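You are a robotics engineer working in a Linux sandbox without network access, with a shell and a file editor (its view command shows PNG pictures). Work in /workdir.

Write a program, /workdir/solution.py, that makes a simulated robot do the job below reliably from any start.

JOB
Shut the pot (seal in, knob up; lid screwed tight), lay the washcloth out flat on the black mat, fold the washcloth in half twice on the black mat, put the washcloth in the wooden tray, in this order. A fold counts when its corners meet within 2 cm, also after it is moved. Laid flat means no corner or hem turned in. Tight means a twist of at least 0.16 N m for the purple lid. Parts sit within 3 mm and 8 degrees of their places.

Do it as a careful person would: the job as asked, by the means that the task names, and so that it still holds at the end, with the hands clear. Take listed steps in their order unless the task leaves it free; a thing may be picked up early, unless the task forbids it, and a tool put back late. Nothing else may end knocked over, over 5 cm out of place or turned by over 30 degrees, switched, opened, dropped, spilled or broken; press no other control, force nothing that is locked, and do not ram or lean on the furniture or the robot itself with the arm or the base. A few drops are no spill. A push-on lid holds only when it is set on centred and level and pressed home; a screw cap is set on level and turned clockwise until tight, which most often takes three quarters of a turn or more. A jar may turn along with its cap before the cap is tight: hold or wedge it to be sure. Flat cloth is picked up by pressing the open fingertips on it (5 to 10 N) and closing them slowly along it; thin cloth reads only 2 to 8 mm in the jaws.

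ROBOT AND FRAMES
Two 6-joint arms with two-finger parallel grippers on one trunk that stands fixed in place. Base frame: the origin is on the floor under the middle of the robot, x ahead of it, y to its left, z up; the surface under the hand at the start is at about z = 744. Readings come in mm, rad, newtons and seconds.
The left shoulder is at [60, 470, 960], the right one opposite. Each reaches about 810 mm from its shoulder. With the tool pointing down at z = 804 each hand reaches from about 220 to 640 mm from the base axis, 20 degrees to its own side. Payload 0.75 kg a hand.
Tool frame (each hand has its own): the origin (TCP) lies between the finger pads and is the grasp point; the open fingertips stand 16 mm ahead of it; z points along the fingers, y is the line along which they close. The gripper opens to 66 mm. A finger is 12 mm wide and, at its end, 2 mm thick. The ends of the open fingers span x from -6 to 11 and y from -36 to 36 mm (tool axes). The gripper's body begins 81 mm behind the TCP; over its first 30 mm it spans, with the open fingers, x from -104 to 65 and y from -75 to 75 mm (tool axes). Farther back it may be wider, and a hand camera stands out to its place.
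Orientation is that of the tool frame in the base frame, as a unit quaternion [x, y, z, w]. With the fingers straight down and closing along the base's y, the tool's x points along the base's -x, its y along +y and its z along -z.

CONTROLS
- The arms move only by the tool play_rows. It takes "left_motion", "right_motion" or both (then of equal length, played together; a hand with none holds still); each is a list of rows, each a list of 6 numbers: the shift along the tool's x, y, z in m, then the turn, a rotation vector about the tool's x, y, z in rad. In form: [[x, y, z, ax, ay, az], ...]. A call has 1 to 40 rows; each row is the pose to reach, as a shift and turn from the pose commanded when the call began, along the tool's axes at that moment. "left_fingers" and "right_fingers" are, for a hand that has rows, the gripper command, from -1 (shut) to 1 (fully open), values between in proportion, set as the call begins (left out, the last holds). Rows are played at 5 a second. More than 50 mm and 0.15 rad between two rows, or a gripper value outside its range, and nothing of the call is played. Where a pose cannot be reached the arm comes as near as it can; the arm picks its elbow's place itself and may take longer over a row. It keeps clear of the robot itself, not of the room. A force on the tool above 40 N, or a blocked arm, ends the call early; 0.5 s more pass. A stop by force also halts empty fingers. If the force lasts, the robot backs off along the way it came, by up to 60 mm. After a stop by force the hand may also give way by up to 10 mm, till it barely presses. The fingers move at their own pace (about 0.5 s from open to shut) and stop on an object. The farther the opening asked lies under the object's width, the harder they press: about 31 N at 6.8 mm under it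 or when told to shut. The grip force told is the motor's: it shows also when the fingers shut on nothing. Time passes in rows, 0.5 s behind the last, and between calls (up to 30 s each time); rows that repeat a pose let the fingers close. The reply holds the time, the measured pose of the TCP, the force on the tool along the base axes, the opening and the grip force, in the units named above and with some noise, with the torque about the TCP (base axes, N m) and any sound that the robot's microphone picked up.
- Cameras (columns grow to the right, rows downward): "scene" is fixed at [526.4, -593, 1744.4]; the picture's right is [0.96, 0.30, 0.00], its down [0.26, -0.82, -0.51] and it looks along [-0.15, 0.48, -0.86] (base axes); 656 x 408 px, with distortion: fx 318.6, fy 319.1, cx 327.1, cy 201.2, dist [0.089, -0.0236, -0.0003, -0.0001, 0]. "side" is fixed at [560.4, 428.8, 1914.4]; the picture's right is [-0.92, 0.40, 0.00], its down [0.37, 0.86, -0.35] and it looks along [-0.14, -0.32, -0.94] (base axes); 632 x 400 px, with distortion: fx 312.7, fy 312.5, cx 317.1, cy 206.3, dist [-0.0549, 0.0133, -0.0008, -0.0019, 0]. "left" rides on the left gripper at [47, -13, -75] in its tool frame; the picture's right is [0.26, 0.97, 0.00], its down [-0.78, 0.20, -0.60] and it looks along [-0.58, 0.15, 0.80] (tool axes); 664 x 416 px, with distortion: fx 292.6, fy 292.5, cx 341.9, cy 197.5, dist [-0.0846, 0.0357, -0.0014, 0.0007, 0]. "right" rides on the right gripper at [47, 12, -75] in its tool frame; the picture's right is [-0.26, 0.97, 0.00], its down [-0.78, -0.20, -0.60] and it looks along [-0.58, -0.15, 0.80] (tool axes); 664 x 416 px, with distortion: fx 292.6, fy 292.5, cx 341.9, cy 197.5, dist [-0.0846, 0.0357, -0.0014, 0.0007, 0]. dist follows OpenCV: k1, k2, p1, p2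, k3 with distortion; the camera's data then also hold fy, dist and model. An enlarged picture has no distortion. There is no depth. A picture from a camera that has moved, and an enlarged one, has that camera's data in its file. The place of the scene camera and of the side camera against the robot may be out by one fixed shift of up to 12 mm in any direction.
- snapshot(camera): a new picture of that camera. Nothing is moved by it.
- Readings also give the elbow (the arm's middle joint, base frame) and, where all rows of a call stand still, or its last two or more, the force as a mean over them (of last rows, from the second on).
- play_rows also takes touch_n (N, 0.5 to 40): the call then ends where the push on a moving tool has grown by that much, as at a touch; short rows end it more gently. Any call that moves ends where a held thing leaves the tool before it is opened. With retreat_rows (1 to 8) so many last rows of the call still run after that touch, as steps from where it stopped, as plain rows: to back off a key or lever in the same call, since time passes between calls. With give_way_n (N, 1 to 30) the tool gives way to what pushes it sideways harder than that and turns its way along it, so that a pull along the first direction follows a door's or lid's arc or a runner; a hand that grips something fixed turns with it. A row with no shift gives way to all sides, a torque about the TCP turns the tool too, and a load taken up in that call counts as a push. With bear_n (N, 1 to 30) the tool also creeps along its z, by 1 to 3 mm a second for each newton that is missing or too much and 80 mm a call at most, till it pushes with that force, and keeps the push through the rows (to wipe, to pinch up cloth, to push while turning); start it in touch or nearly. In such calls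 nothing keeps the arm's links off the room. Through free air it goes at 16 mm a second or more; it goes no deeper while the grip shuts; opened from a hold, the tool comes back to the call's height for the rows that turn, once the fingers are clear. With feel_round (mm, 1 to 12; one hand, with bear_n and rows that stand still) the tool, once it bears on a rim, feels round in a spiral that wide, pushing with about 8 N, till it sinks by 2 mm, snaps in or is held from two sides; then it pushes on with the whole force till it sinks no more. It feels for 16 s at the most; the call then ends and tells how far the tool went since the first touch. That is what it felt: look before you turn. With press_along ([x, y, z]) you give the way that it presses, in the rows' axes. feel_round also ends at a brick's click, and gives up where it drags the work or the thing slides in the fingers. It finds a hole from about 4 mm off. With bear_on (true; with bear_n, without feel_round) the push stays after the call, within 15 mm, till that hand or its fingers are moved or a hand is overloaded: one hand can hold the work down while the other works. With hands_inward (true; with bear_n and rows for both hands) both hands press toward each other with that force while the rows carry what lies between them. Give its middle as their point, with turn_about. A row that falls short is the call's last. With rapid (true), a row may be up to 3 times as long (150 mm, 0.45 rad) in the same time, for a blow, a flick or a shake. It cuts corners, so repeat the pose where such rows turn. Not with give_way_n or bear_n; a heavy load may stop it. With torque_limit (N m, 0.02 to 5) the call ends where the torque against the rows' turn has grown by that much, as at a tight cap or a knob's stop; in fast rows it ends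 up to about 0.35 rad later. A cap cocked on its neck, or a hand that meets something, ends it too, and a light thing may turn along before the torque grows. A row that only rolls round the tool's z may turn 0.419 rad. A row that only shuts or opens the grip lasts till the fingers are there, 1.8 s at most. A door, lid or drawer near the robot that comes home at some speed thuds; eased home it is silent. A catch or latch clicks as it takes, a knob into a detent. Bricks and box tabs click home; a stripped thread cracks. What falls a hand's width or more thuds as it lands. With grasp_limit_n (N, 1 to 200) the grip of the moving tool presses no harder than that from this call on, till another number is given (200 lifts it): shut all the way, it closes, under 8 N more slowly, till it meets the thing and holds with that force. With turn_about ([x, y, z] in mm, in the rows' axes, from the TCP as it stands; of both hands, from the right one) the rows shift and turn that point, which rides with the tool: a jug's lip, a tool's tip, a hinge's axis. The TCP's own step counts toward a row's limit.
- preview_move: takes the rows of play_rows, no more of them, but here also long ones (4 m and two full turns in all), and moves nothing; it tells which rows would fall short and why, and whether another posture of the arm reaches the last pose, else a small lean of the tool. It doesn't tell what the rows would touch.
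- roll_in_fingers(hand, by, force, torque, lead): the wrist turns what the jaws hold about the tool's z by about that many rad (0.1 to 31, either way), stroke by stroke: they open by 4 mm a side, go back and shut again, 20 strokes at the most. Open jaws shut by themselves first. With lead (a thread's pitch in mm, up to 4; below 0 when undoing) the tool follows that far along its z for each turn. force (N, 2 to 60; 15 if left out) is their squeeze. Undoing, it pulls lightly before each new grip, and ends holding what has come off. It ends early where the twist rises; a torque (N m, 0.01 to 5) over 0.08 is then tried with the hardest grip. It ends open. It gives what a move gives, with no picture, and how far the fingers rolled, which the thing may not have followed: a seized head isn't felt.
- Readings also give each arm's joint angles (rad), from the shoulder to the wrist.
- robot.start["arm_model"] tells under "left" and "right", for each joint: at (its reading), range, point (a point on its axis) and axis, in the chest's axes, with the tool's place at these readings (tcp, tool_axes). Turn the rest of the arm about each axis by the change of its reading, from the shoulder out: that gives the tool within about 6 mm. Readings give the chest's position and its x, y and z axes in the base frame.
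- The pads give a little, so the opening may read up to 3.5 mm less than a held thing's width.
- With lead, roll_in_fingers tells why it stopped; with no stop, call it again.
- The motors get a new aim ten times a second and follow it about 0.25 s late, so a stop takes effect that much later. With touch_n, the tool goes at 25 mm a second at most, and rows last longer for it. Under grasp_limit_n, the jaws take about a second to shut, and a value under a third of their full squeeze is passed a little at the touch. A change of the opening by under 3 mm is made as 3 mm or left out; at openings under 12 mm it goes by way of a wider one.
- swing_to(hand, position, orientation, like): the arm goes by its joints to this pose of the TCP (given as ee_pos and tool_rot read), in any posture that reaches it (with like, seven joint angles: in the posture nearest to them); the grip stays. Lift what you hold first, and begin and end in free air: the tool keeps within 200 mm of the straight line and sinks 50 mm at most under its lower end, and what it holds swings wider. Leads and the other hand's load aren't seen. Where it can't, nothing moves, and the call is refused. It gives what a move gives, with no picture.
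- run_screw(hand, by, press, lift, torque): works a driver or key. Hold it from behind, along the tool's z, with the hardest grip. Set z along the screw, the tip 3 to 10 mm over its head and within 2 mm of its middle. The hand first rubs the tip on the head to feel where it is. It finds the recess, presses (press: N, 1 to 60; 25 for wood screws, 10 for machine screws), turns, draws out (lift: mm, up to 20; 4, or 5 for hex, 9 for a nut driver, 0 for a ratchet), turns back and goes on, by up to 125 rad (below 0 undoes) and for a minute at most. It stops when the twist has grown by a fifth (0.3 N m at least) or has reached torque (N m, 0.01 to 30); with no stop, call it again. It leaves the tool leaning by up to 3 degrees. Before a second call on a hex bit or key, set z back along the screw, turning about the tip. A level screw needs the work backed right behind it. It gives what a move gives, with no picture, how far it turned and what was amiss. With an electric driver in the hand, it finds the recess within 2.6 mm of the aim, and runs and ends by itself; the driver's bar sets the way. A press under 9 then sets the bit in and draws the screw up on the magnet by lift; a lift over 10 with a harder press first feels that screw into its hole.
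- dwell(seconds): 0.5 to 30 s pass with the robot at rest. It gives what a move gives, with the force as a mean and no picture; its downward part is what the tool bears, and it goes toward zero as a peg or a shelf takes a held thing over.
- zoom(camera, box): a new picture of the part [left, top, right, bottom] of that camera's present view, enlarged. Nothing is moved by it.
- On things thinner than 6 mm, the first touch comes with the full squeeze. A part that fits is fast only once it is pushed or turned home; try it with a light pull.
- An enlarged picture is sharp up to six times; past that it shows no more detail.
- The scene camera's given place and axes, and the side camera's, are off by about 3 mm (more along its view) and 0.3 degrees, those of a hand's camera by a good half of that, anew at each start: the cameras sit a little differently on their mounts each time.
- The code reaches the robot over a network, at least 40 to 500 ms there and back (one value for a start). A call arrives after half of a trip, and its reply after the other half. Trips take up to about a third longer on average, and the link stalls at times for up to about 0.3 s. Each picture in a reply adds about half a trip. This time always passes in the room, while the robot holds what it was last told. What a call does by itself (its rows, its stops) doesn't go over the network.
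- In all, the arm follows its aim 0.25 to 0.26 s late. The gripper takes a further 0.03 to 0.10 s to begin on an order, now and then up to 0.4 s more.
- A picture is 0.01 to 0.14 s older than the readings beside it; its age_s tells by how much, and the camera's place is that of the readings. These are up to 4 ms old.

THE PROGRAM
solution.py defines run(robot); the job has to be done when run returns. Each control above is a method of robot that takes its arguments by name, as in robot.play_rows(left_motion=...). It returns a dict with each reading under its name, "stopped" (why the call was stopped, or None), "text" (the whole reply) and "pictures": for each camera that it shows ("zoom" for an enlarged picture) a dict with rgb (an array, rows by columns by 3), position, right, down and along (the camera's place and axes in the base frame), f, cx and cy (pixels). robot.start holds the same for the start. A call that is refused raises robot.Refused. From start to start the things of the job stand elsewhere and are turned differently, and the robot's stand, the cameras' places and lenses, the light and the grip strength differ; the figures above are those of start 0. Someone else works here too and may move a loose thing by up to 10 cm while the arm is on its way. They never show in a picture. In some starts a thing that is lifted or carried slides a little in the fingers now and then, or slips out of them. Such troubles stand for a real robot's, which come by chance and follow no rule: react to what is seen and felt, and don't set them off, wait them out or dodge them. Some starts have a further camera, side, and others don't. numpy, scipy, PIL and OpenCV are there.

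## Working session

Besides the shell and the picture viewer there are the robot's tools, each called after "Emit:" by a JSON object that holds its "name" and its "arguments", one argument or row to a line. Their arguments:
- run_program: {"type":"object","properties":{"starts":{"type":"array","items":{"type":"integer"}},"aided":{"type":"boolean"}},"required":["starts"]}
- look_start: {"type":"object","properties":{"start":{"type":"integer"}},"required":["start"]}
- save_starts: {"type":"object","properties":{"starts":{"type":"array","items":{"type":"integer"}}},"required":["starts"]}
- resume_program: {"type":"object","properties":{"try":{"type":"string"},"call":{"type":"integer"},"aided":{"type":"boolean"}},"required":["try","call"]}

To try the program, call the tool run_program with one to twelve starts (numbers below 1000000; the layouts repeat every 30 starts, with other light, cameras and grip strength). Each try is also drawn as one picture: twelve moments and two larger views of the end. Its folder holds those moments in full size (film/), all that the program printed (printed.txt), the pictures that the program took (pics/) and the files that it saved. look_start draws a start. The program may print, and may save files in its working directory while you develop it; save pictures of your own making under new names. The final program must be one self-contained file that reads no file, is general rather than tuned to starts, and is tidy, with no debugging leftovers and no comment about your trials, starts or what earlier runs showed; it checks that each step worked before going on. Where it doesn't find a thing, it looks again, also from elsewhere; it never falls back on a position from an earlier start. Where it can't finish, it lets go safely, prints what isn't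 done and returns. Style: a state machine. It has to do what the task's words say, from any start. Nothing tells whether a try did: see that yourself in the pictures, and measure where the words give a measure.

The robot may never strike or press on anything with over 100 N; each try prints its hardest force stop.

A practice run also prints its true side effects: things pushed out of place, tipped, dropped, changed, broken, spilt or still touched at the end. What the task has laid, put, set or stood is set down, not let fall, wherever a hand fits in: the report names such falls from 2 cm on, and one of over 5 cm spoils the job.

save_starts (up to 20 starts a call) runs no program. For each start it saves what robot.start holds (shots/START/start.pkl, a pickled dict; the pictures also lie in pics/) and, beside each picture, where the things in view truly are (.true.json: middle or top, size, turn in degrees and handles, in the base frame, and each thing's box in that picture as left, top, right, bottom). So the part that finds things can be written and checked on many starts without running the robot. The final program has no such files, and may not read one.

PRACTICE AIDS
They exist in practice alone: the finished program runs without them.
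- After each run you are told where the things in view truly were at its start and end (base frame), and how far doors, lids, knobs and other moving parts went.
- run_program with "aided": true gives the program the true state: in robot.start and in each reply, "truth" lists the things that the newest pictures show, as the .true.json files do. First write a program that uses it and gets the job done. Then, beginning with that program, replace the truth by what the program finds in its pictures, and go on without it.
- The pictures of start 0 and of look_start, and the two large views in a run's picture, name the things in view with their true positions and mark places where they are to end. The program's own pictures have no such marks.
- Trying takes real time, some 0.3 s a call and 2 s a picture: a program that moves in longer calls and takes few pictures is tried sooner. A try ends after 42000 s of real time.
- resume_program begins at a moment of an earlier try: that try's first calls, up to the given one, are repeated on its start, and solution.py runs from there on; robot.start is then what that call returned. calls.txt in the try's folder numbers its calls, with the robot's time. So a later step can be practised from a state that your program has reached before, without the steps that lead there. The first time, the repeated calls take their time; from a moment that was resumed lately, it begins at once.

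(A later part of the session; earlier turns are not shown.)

View /workdir/viz/a.png

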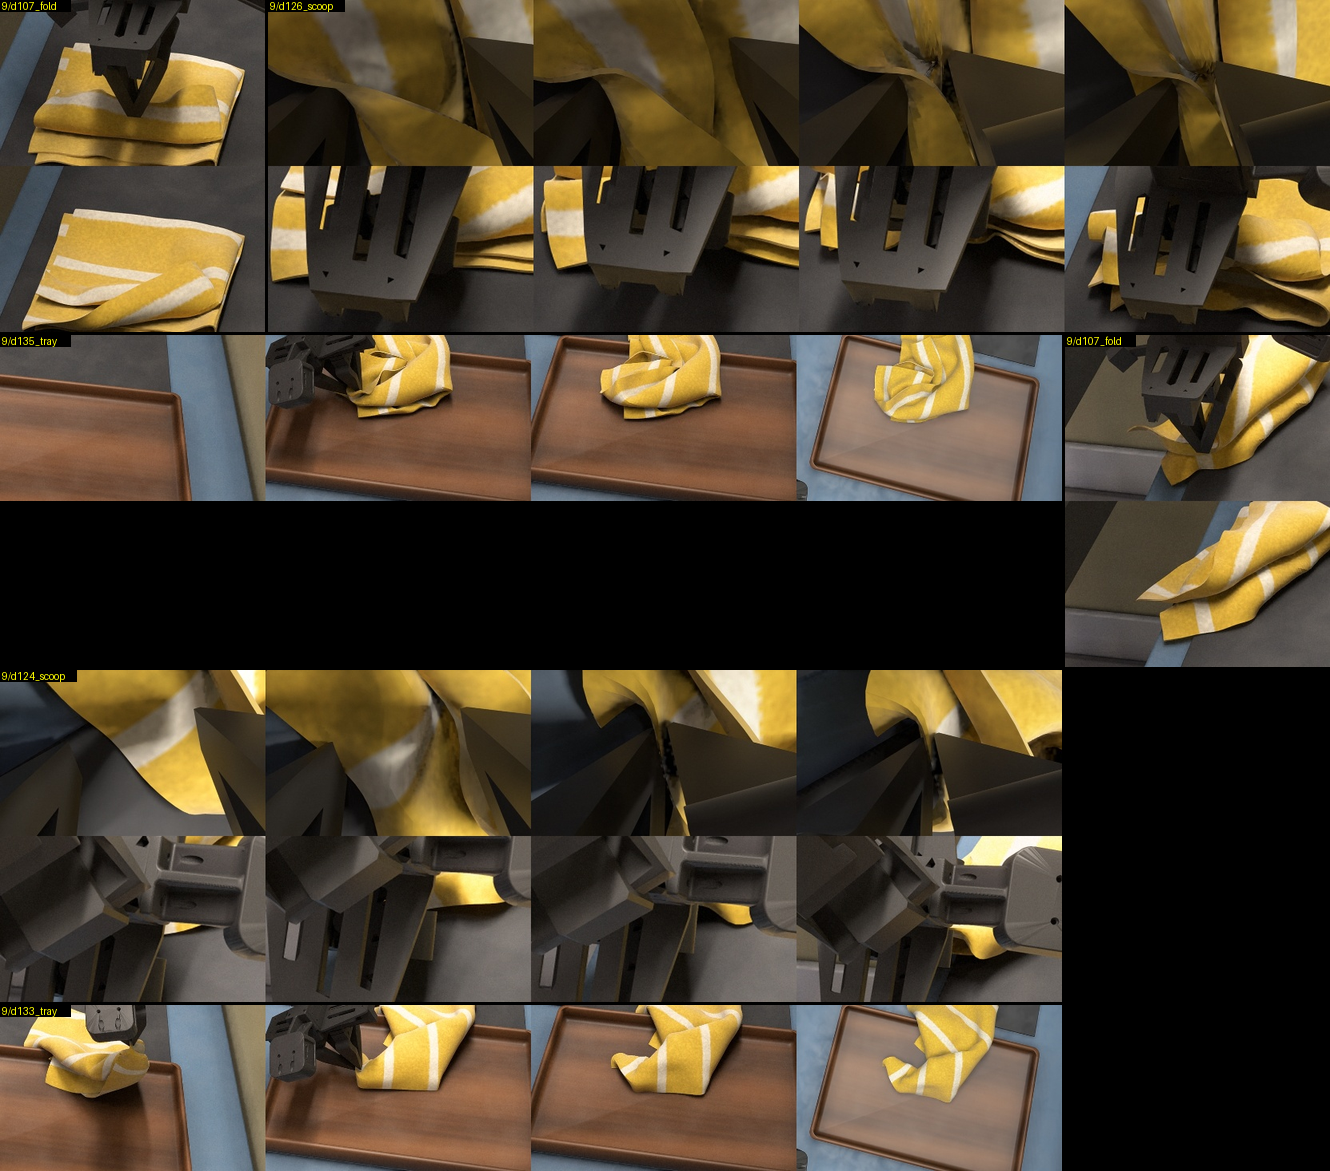

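```bash
cd /workdir && ls && ls src exp tools && cat mk && cat queue.txt
```

```text
__pycache__
exp
lg
mk
pics
queue.txt
runs
shots
show
solution.py
src
start0
tools
viz
exp:
base.py
c1.py
c2.py
c3.py
c4.py
cal.py
f1.py
f2.py
f3.py
g1.py
g2.py
g3.py
g4.py
g5.py
g6.py
hyst.py
k1.py
lib.py

src:
10_geometry.py
20_picture.py
30_arm.py
40_survey.py
60_clothview.py
65_clothmoves.py
dev.py

tools:
calfit.py
calfit2.py
calfit3.py
cam.py
camerr.py
flow.py
hy.py
hy2.py
mont.py
off.py
summ.py
#!/bin/bash
# dev build: core + the given experiment files
cd /workdir; cat src/10_geometry.py src/dev.py src/[2-8]*.py "$@" > solution.py; python3 -m py_compile solution.py
['027',
 dict(ck='014_start9/ck_fold1',u=0.5,end=32,z=12,h=95,roll=.5,kw=dict(roll=.5,w=24,sweep=18),u2=.5,anchor=0,kw2=dict(roll=.6,w=34,sweep=24,stages=2,sink=-.7)),
]
```

```bash
cd /workdir && cat src/10_geometry.py src/20_picture.py src/30_arm.py
```

```text
"""Shut the pot, spread the washcloth on the mat, fold it twice and lay it in the tray.

Lengths are in mm and angles in rad. Places are in the base frame as the scene camera
shows it; each arm is calibrated into that frame by looking at the mat.
"""
import cv2
import numpy as np
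from scipy.optimize import least_squares
from scipy.spatial.transform import Rotation

LEFT, RIGHT = "left", "right"
UP = np.array([0.0, 0.0, 1.0])

MAT_Z = 744.0
TABLE_Z = 740.0
MAT_HALF = np.array([210.0, 215.0])

FINGER_TIP = 16.0
FULL_OPENING = 66.0


class Trouble(Exception):
    """A step did not work."""


def unit(v):
    v = np.asarray(v, float)
    return v / (np.linalg.norm(v, axis=-1, keepdims=True) + 1e-12)


def length(v):
    return float(np.linalg.norm(v))


def turn(rotation_vector):
    return cv2.Rodrigues(np.asarray(rotation_vector, float))[0]


def rotation_vector(matrix):
    return Rotation.from_matrix(matrix).as_rotvec()


def heading(angle):
    return np.array([np.cos(angle), np.sin(angle)])


def bearing(v):
    return float(np.arctan2(v[1], v[0]))


def across(v):
    return np.stack([-v[..., 1], v[..., 0]], axis=-1)


def wrap(angle, period=2 * np.pi):
    return (angle + period / 2) % period - period / 2


def at_height(xy, z):
    xy = np.asarray(xy, float)[..., :2]
    return np.concatenate([xy, np.broadcast_to(z, xy.shape[:-1])[..., None]], axis=-1)


def tool_axes(yaw, tilt=0.0, towards=None):
    """Fingers down, the camera looking along yaw; the tips then swung out by tilt."""
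    towards = yaw if towards is None else towards
    swing = turn(tilt * np.array([np.sin(towards), -np.cos(towards), 0.0]))
    return swing @ turn(yaw * UP) @ np.diag([-1.0, 1.0, -1.0])


class Pose:
    def __init__(self, p, R):
        self.p = np.array(p, float)
        self.R = np.array(R, float)

    def __matmul__(self, other):
        return Pose(self.p + self.R @ other.p, self.R @ other.R)

    def inverse(self):
        return Pose(-self.R.T @ self.p, self.R.T)

    def shifted(self, shift):
        return Pose(self.p + shift, self.R)

    def twisted(self, twist):
        """Turned about its own origin by twist[:3] and shifted by twist[3:], in base axes."""
        return Pose(self.p + twist[3:], turn(twist[:3]) @ self.R)

    def twist_to(self, other):
        return np.r_[rotation_vector(other.R @ self.R.T), other.p - self.p]

    @property
    def tip(self):
        return self.p + FINGER_TIP * self.R[:, 2]

    @staticmethod
    def with_tip(tip, R):
        return Pose(np.asarray(tip, float) - FINGER_TIP * R[:, 2], R)


class Picture:
    """A camera picture. Its colours are (blue, green, light) log ratios to the table's."""

    def __init__(self, data, table_colour=None):
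        self.rgb = np.asarray(data["rgb"])
        self.pose = Pose(data["position"], np.column_stack([data[k] for k in ("right", "down", "along")]))
        self.focal = np.array([data["f"], data.get("fy", data["f"])], float)
        self.centre = np.array([data["cx"], data["cy"]], float)
        self.distortion = np.array(data.get("dist", np.zeros(5)), float)
        self.size = np.array(self.rgb.shape[1::-1])
        smooth = cv2.GaussianBlur(self.rgb.astype(np.float32), (0, 0), 0.8) + 3
        red, green, blue = np.log(smooth).transpose(2, 0, 1)
        colour = np.dstack([blue - red, green - (red + blue) / 2, np.log(smooth.mean(axis=2))])
        if table_colour is None:
            lit = colour[colour[..., 2] > np.log(45)]
            table_colour = np.median(lit[lit[:, 0] > np.percentile(lit[:, 0], 98) - 0.15], axis=0)
        self.table_colour = table_colour
        self.colour = (colour - table_colour).astype(np.float32)
        self.hidden = np.zeros(self.rgb.shape[:2], np.float32)

    def project(self, points, pose=None):
        """Pixels of base-frame points; far outside the picture for those out of view."""
        pose = pose or self.pose
        local = (np.asarray(points, float) - pose.p) @ pose.R
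        depth = np.maximum(local[..., 2], 1e-3)
        x, y = np.clip(local[..., 0] / depth, -2, 2), np.clip(local[..., 1] / depth, -2, 2)
        k1, k2, p1, p2, k3 = self.distortion
        r2 = x * x + y * y
        gain = np.maximum(1 + r2 * (k1 + r2 * (k2 + r2 * k3)), 0.7)
        bent = np.stack([x * gain + 2 * p1 * x * y + p2 * (r2 + 2 * x * x),
                         y * gain + 2 * p2 * x * y + p1 * (r2 + 2 * y * y)], axis=-1)
        return self.centre + self.focal * bent

    def rays(self, pixels):
        pixels = np.asarray(pixels, float)
        bent = ((pixels - self.centre) / self.focal).reshape(-1, 1, 2)
        straight = cv2.undistortPoints(bent, np.eye(3), self.distortion).reshape(pixels.shape)
        return unit(at_height(straight, 1.0) @ self.pose.R.T)

    def on_plane(self, pixels, z):
        rays = self.rays(pixels)
        return self.pose.p + rays * ((z - self.pose.p[2]) / np.minimum(rays[..., 2:], -1e-3))

    def holds(self, pixels, margin=0):
        return ((pixels >= margin) & (pixels <= self.size - 1 - margin)).all(axis=-1)

    def sample(self, pixels, image=None):
        """Colours at a two-dimensional array of pixels; NaN outside the picture."""
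        image = self.colour if image is None else image
        pixels = np.asarray(pixels, np.float32)
        return cv2.remap(image, pixels[..., 0], pixels[..., 1], cv2.INTER_LINEAR, borderValue=(np.nan,) * 4)


class Plan:
    """A level grid on which pictures are laid out as seen from above."""

    def __init__(self, centre, half, step):
        half = np.broadcast_to(half, 2)
        self.corner = np.asarray(centre, float)[:2] + half
        self.step = float(step)
        self.shape = tuple(np.round(2 * half / step).astype(int) + 1)
        rows, columns = np.indices(self.shape)
        self.xy = self.place(np.dstack([columns, rows]))

    def place(self, cells):
        return self.corner - self.step * np.asarray(cells, float)[..., ::-1]

    def cell(self, xy):
        return ((self.corner - np.asarray(xy, float)[..., :2]) / self.step)[..., ::-1]

    def draw(self, picture, z, image=None):
        return picture.sample(picture.project(at_height(self.xy, z)), image)


def disc(radius):
    size = 2 * int(round(radius)) + 1
    return cv2.getStructuringElement(cv2.MORPH_ELLIPSE, (size, size))


def is_table(colour):
    return (colour[..., 0] > -0.15) & (colour[..., 1] > -0.15) & (colour[..., 2] > -0.9)


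def is_mat(colour):
    return (np.abs(colour[..., 0] + 0.34) < 0.15) & (np.abs(colour[..., 2] + 0.45) < 0.5)


class Mat:
    def __init__(self, centre, yaw=0.0):
        self.centre = np.asarray(centre, float)
        self.yaw = float(yaw)
        self.axes = np.array([heading(yaw), across(heading(yaw))])

    def place(self, local):
        return self.centre + np.asarray(local, float) @ self.axes

    def local(self, xy):
        return (np.asarray(xy, float)[..., :2] - self.centre) @ self.axes.T

    def outline(self, per_side=40):
        """Points along the edge and the outward direction at each."""
        along = np.linspace(-0.96, 0.96, per_side)[:, None]
        normals = np.array([[1.0, 0], [-1, 0], [0, 1], [0, -1]])
        points = np.concatenate([(n + along * across(n)) * MAT_HALF for n in normals])
        return self.place(points), np.repeat(normals, per_side, axis=0) @ self.axes

    def match_edge(self, picture, reach):
        """Outline points that show as a step from mat to table within reach pixels."""
        points, outward = self.outline()
        facing = ((picture.pose.p[:2] - points) * outward).sum(axis=1) > 0
        points = at_height(points, np.where(facing, TABLE_Z, MAT_Z))
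        pixels = picture.project(points)
        normals = across(unit(picture.project(points + at_height(across(outward), 0.0)) - pixels))
        normals *= np.sign(((picture.project(points + at_height(outward, 0.0)) - pixels) * normals).sum(axis=1))[:, None]
        offsets = np.arange(-reach - 4, reach + 4.1, 0.5)
        colour = picture.sample(pixels[:, None] + normals[:, None] * offsets[:, None])
        mat, table, blue = is_mat(colour), is_table(colour), colour[..., 0]
        middle = (blue[:, :-16] + blue[:, 16:]) / 2
        before, after = blue[:, 8:-8] - middle, blue[:, 9:-7] - middle
        step = mat[:, :-16] & mat[:, 2:-14] & table[:, 14:-2] & table[:, 16:] & (before <= 0) & (after > 0)
        step &= blue[:, 16:] - blue[:, :-16] > 0.2
        nearest = np.argmin(np.where(step, np.abs(offsets[8:-8]), np.inf), axis=1)
        rows = np.flatnonzero(step.any(axis=1) & picture.holds(pixels, -reach))
        k = nearest[rows]
        offset = offsets[k + 8] + 0.5 * before[rows, k] / (before[rows, k] - after[rows, k])
        return EdgeMatch(picture, points[rows], pixels[rows] + normals[rows] * offset[:, None], normals[rows])


class EdgeMatch:
    def __init__(self, picture, points, pixels, normals):
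        self.picture, self.points, self.pixels, self.normals = picture, points, pixels, normals

    def misses(self, pose):
        return ((self.picture.project(self.points, pose) - self.pixels) * self.normals).sum(axis=1)


def robust_fit(misses, spread, start=None, scale=1.0, rounds=6):
    """Parameters, a priori 0 +- spread, that bring misses(parameters) to 0 but for outliers."""
    spread = np.asarray(spread, float)
    x = np.zeros(len(spread)) if start is None else start / spread
    for _ in range(rounds):
        r = misses(x * spread)
        jacobian = np.column_stack([(misses((x + d) * spread) - r) / 1e-3 for d in 1e-3 * np.eye(len(x))])
        step = np.zeros(len(x))
        for width in (8 * scale, 3 * scale, scale, scale):
            weighted = jacobian.T / (scale ** 2 * (1 + ((r + jacobian @ step) / width) ** 2))
            step = -np.linalg.solve(weighted @ jacobian + np.eye(len(x)), weighted @ r + x)
        x += step
        if np.abs(step).max() < 0.01:
            break
    return x * spread


def find_mat(picture):
    """The mat is the rectangle without table colour that has table colour all round."""
    plan = Plan([550, 0], [600, 700], 5)
    table = is_table(plan.draw(picture, MAT_Z)).astype(np.float32)

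    def total(margin):
        size = (np.round((MAT_HALF + margin) / plan.step).astype(int) * 2 + 1)[::-1]
        return cv2.boxFilter(table, -1, tuple(size), normalize=False, borderType=cv2.BORDER_CONSTANT)

    score = total(20) - 2 * total(0) - 0.3 * total(-20)
    score /= 8 * MAT_HALF.mean() * 20 / plan.step ** 2
    best = np.unravel_index(np.argmax(score), score.shape)
    if score[best] < 0.3:
        return None
    mat = Mat(plan.xy[best])
    for reach in (8, 4):
        match = mat.match_edge(picture, reach)
        if len(match.points) < 50:
            return None
        origin = at_height(mat.centre, 0.0)

        def misses(x):
            motion = Pose(origin + [x[0], x[1], 0], turn(x[2] * UP)) @ Pose(-origin, np.eye(3))
            return match.misses(motion.inverse() @ picture.pose)

        x = robust_fit(misses, [20, 20, 0.05])
        mat = Mat(mat.centre + x[:2], mat.yaw + x[2])
    return mat


def table_ends(pictures, mat):
    """How far the table goes ahead and to the left; walls may stand there."""
    plan = Plan(mat.centre, [500, 900], 4)
    points = []
    for picture in pictures:
        table = cv2.morphologyEx(is_table(plan.draw(picture, TABLE_Z)).astype(np.uint8), cv2.MORPH_OPEN, disc(2))
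        labels, statistics = cv2.connectedComponentsWithStats(table)[1:3]
        points.append(plan.xy[(labels > 0) & (statistics[labels, cv2.CC_STAT_AREA] * plan.step ** 2 > 15000)])
    return np.percentile(np.concatenate(points), 99.8, axis=0)


class Arm:
    """One arm: its geometry, its calibration and the play that friction gives its joints."""

    PLAY = np.array([1.2, 10.5, 6.5, 0.8, 3.2, 2.4]) / 1000
    STIFFNESS = np.array([72, 265, 227, 47, 78, 12]) * 1000.0
    # Joint offsets, sag, shoulder shift, link lengths, and the camera mount's turn and shift.
    SPREAD = np.r_[0.02, 0.015, 0.015, 0.06, 0.06, 0.08, [0.008] * 3, 10, 10, 5, 2.5, 2.5, [0.005] * 3, [1.5] * 3]
    STRETCH = 575.0
    BODY = np.array([[x, y, z] for x, y in ((-104, -35), (-104, 35), (65, -40), (65, 40), (0, -75), (0, 75))
                     for z in (-81, -140)], float)

    def __init__(self, name, start):
        model = start["arm_model"][name]
        points = np.array(model["point"], float)
        self.name = name
        self.side = 1.0 if name == LEFT else -1.0
        self.shoulder = np.array(start["chest position"]) + points[1]
        self.upper, self.fore = length(points[3] - points[1]), length(points[5] - points[3])
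        self.hand = length(model["tcp"] - points[5])
        self.calibration = np.zeros(len(self.SPREAD))
        self.lag = np.zeros(6)
        self.strain = np.zeros(6)
        self.fingers = None
        self.walls = np.full(2, np.inf)
        self.read(start)
        self.mount = self.reading.inverse() @ Picture(start["pictures"][name]).pose

    def read(self, reply):
        rotation = Rotation.from_quat(reply[self.name + "_tool_rot"]).as_matrix()
        self.reading = Pose(reply[self.name + "_ee_pos"], rotation)
        self.opening = reply[self.name + "_opening"]
        self.force = np.array(reply.get(self.name + "_mean force", reply[self.name + "_force"]))
        self.moment = np.array(reply[self.name + "_moment"])

    @property
    def pose(self):
        return self.true_pose(self.reading)

    def wrist(self, pose):
        return pose.p - self.hand * pose.R[:, 2]

    def joints(self, pose):
        """The six joint axes, and a point on each, with the tool at this pose."""
        wrist = self.wrist(pose)
        span = wrist - self.shoulder
        pitch = unit([-span[1], span[0], 0.0])
        distance = min(length(span), self.upper + self.fore - 1)
        bend = np.arccos((self.upper ** 2 + distance ** 2 - self.fore ** 2) / (2 * self.upper * distance))
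        elbow = self.shoulder + self.upper * turn(-bend * pitch) @ unit(span)
        forearm = unit(wrist - elbow)
        axes = np.array([UP, pitch, pitch, forearm, unit(np.cross(forearm, pose.R[:, 2])), pose.R[:, 2]])
        return axes, np.array([self.shoulder, self.shoulder, elbow, wrist, wrist, wrist])

    def jacobian(self, pose):
        axes, points = self.joints(pose)
        return np.hstack([axes, np.cross(axes, pose.p - points)]).T

    def true_pose(self, reading, calibration=None, joints=None):
        x = self.calibration if calibration is None else calibration
        axes, points = joints or self.joints(reading)
        load = (points[3] + reading.p) / 2
        levers = (np.cross(load - points, -UP) * axes).sum(axis=1) / 400
        angles = x[:6] + np.array([0, x[6], x[7], x[8], x[8], 0]) * levers
        p, R = reading.p, reading.R
        for axis, point, angle in zip(axes[::-1], points[::-1], angles[::-1]):
            joint = turn(axis * angle)
            p, R = point + joint @ (p - point), joint @ R
        return Pose(p + x[9:12] + x[12] * unit(points[2] - points[1]) + x[13] * axes[3], R)

    def reading_for(self, pose):
        reading = pose
        for _ in range(3):
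            reading = reading @ self.true_pose(reading).inverse() @ pose
        return reading

    def true_mount(self, calibration=None):
        x = self.calibration if calibration is None else calibration
        return self.mount.twisted(x[14:20])

    def place_picture(self, picture):
        """Gives a picture from this hand its calibrated pose."""
        if not hasattr(picture, "reading"):
            picture.reading = picture.pose @ self.mount.inverse()
        picture.tool = self.true_pose(picture.reading)
        picture.pose = picture.tool @ self.true_mount()

    def calibrate(self, pictures, mat, reaches):
        """Fits the calibration to the mat's edges; returns how many edge points agree."""
        joints = [self.joints(picture.reading) for picture in pictures]
        for reach in reaches:
            matches = [mat.match_edge(picture, reach) for picture in pictures]

            def misses(x):
                mount = self.true_mount(x)
                return np.concatenate([match.misses(self.true_pose(match.picture.reading, x, j) @ mount)
                                       for match, j in zip(matches, joints)])

            self.calibration = robust_fit(misses, self.SPREAD, self.calibration, max(1.5, reach / 8), rounds=3)
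            for picture in pictures:
                self.place_picture(picture)
        errors = np.abs(misses(self.calibration))
        log("calibrate", self.name, len(errors), (errors < 1.5).sum(), np.median(errors).round(2), np.degrees(self.calibration[:9]), self.calibration[9:14], np.degrees(self.calibration[14:17]), self.calibration[17:])  # DEV
        return int((errors < 1.5).sum())

    def reaches(self, pose, stretch=None):
        axes, points = self.joints(pose)
        span = points[3] - self.shoulder
        roll = np.arccos(np.clip(axes[4] @ pose.R[:, 1], -1, 1))
        bend = np.arccos(axes[3] @ axes[5])
        body = pose.p + self.BODY @ pose.R.T
        return (length(span) < (stretch or self.STRETCH) and length(span[:2]) > 150
                and 0.3 < bend < 2.05 and roll < 2.8 and axes[4] @ axes[1] > 0.3
                and (body[:, :2] < self.walls - 10).all() and body[:, 2].min() > MAT_Z + 15)

    def balls(self):
        """Centres and radii of balls that fill the arm as it stands."""
        pose = self.pose
        points = self.joints(pose)[1]
        chain = [(points[1], 70), (points[2], 65), (points[3], 60), (pose.p - 120 * pose.R[:, 2], 105),
                 (pose.p - 45 * pose.R[:, 2], 55), (pose.tip, 8 + self.opening / 2)]
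        return [(a + (b - a) * t, r + (s - r) * t)
                for (a, r), (b, s) in zip(chain, chain[1:]) for t in np.linspace(0, 1, 8)]

    def azimuth(self, point):
        return bearing(np.asarray(point)[:2] - self.shoulder[:2])

    def pushing(self, pose, force):
        """The pose to aim at for the soft joints to push with this force at the fingertips of pose."""
        jacobian = self.jacobian(pose)
        torques = jacobian.T @ np.r_[np.cross(pose.tip - pose.p, force), force]
        return pose.twisted(jacobian @ (torques / self.STIFFNESS))

    @property
    def aim(self):
        """Where the hand would be if it touched nothing."""
        return self.true_pose(self.reading.twisted(self.strain))

    def rows(self, poses):
        """Rows that lead through these poses, with each joint's play taken up, and the play that is left."""
        previous = self.reading.twisted(self.strain)
        command = previous.twisted(self.jacobian(previous) @ self.lag)
        lag, rows = self.lag, [np.zeros(6)]
        for pose in poses:
            reading = self.reading_for(pose)
            jacobian = self.jacobian(reading)
            change = np.linalg.lstsq(jacobian, previous.twist_to(reading), rcond=None)[0]
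            lag = np.clip(lag + change * self.PLAY / 0.0006, -self.PLAY, self.PLAY)
            row = command.inverse() @ reading.twisted(jacobian @ lag)
            step = np.r_[row.p / 1000, rotation_vector(row.R)] - rows[-1]
            rows.append(rows[-1] + step / max(1, length(step[:3]) / 0.049, length(step[3:]) / 0.147))
            previous = reading
        return np.round(rows[1:], 5).tolist(), lag


class Rig:
    """The robot: calibrated moves and pictures."""

    def __init__(self, robot):
        self.robot = robot
        self.left, self.right = Arm(LEFT, robot.start), Arm(RIGHT, robot.start)
        self.arms = (self.left, self.right)
        self.first = {name: Picture(data) for name, data in robot.start["pictures"].items()}
        self.fixed = {name: picture.pose for name, picture in self.first.items() if name not in (LEFT, RIGHT)}
        self.reply = robot.start

    def other(self, arm):
        return self.right if arm is self.left else self.left

    def call(self, control, **arguments):
        try:
            self.reply = getattr(self.robot, control)(**arguments)
        except self.robot.Refused as refusal:
            raise Trouble(f"{control} was refused: {refusal}") from refusal
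        note_reply(control, arguments, self.reply)  # DEV
        if LEFT + "_ee_pos" in self.reply:
            for arm in self.arms:
                arm.read(self.reply)
        return self.reply

    def play(self, paths, openings=None, touching=False, **options):
        """Plays a pose a row for each arm in paths; returns why it stopped early, if it did."""
        count = max(len(path) for path in paths.values())
        for first in range(0, count, 40):
            arguments, lags, ends = dict(options), {}, {}
            for arm, path in paths.items():
                poses = (path + path[-1:] * (count - len(path)))[first:first + 40]
                arguments[arm.name + "_motion"], lags[arm] = arm.rows(poses)
                ends[arm] = arm.reading_for(poses[-1])
                if openings and arm in openings:
                    arguments[arm.name + "_fingers"] = float(np.clip(2 * openings[arm] / FULL_OPENING - 1, -1, 1))
            stopped = self.call("play_rows", **arguments)["stopped"]
            for arm in paths:
                arm.lag = lags[arm]
                arm.strain = arm.reading.twist_to(ends[arm]) if touching and not stopped else np.zeros(6)
            if stopped:
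                return stopped
        return None

    def move(self, goals, speed=170.0, rest=0, **options):
        """Leads each arm in straight legs through its goal or list of goals, all in step."""
        legs = {arm: [arm.aim] + (goal if isinstance(goal, list) else [goal]) for arm, goal in goals.items()}
        count = max(len(stops) for stops in legs.values())
        paths = {arm: [] for arm in goals}
        for k in range(1, count):
            starts = {arm: stops[min(k - 1, len(stops) - 1)] for arm, stops in legs.items()}
            twists = {arm: starts[arm].twist_to(stops[min(k, len(stops) - 1)]) for arm, stops in legs.items()}
            rows = max(max(length(t[3:]) / (speed / 5), length(t[:3]) / 0.12) for t in twists.values())
            rows = max(1, int(np.ceil(rows)))
            for arm in goals:
                paths[arm] += [starts[arm].twisted(twists[arm] * i / rows) for i in range(1, rows + 1)]
        return self.play({arm: path + path[-1:] * rest for arm, path in paths.items()}, **options)

    def still(self, arms, rows=1, openings=None, **options):
        """Rows that stand still, to work the fingers or to bear on something."""
        for arm in arms:
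            options[arm.name + "_motion"] = [[0.0] * 6] * rows
            if openings and arm in openings:
                options[arm.name + "_fingers"] = float(np.clip(2 * openings[arm] / FULL_OPENING - 1, -1, 1))
        return self.call("play_rows", **options)["stopped"]

    def look(self, camera, box=None):
        """A picture, enlarged if a box is given, with its calibrated pose."""
        if box is None:
            data = self.call("snapshot", camera=camera)["pictures"][camera]
        else:
            data = self.call("zoom", camera=camera, box=[int(round(v)) for v in box])["pictures"]["zoom"]
        picture = Picture(data, self.first[camera].table_colour)
        if camera in self.fixed:
            picture.pose = self.fixed[camera]
        else:
            getattr(self, camera).place_picture(picture)
        self.mark_hidden(camera, picture)
        note_picture(camera, picture)  # DEV
        return picture

    def mark_hidden(self, camera, picture):
        """Marks the pixels in which the robot itself shows."""
        picture.hidden = np.zeros(picture.rgb.shape[:2], np.float32)
        for arm in self.arms:
            if arm.name != camera:
                for centre, radius in arm.balls():
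                    depth = (centre - picture.pose.p) @ picture.pose.R[:, 2]
                    if depth > radius:
                        pixel = picture.project(centre).astype(int).tolist()
                        cv2.circle(picture.hidden, pixel, int(picture.focal[0] * radius / depth), 1.0, -1)
            elif arm.fingers is not None:
                pixels = np.indices(picture.size).T
                whole = self.first[camera].project(picture.pose.p + picture.rays(pixels), picture.pose)
                picture.hidden = np.fmax(picture.hidden, picture.sample(whole, arm.fingers))

    def look_at(self, camera, points):
        """The part of a camera's view that holds these points, enlarged."""
        first = self.first[camera]
        if camera in self.fixed:
            pose = self.fixed[camera]
        else:
            pose = getattr(self, camera).pose @ getattr(self, camera).true_mount()
        pixels = np.clip(first.project(points, pose), 0, first.size)
        low, high = pixels.min(axis=0), pixels.max(axis=0)
        if (high - low).min() < 12:
            return self.look(camera)
        return self.look(camera, np.r_[low, high])
```

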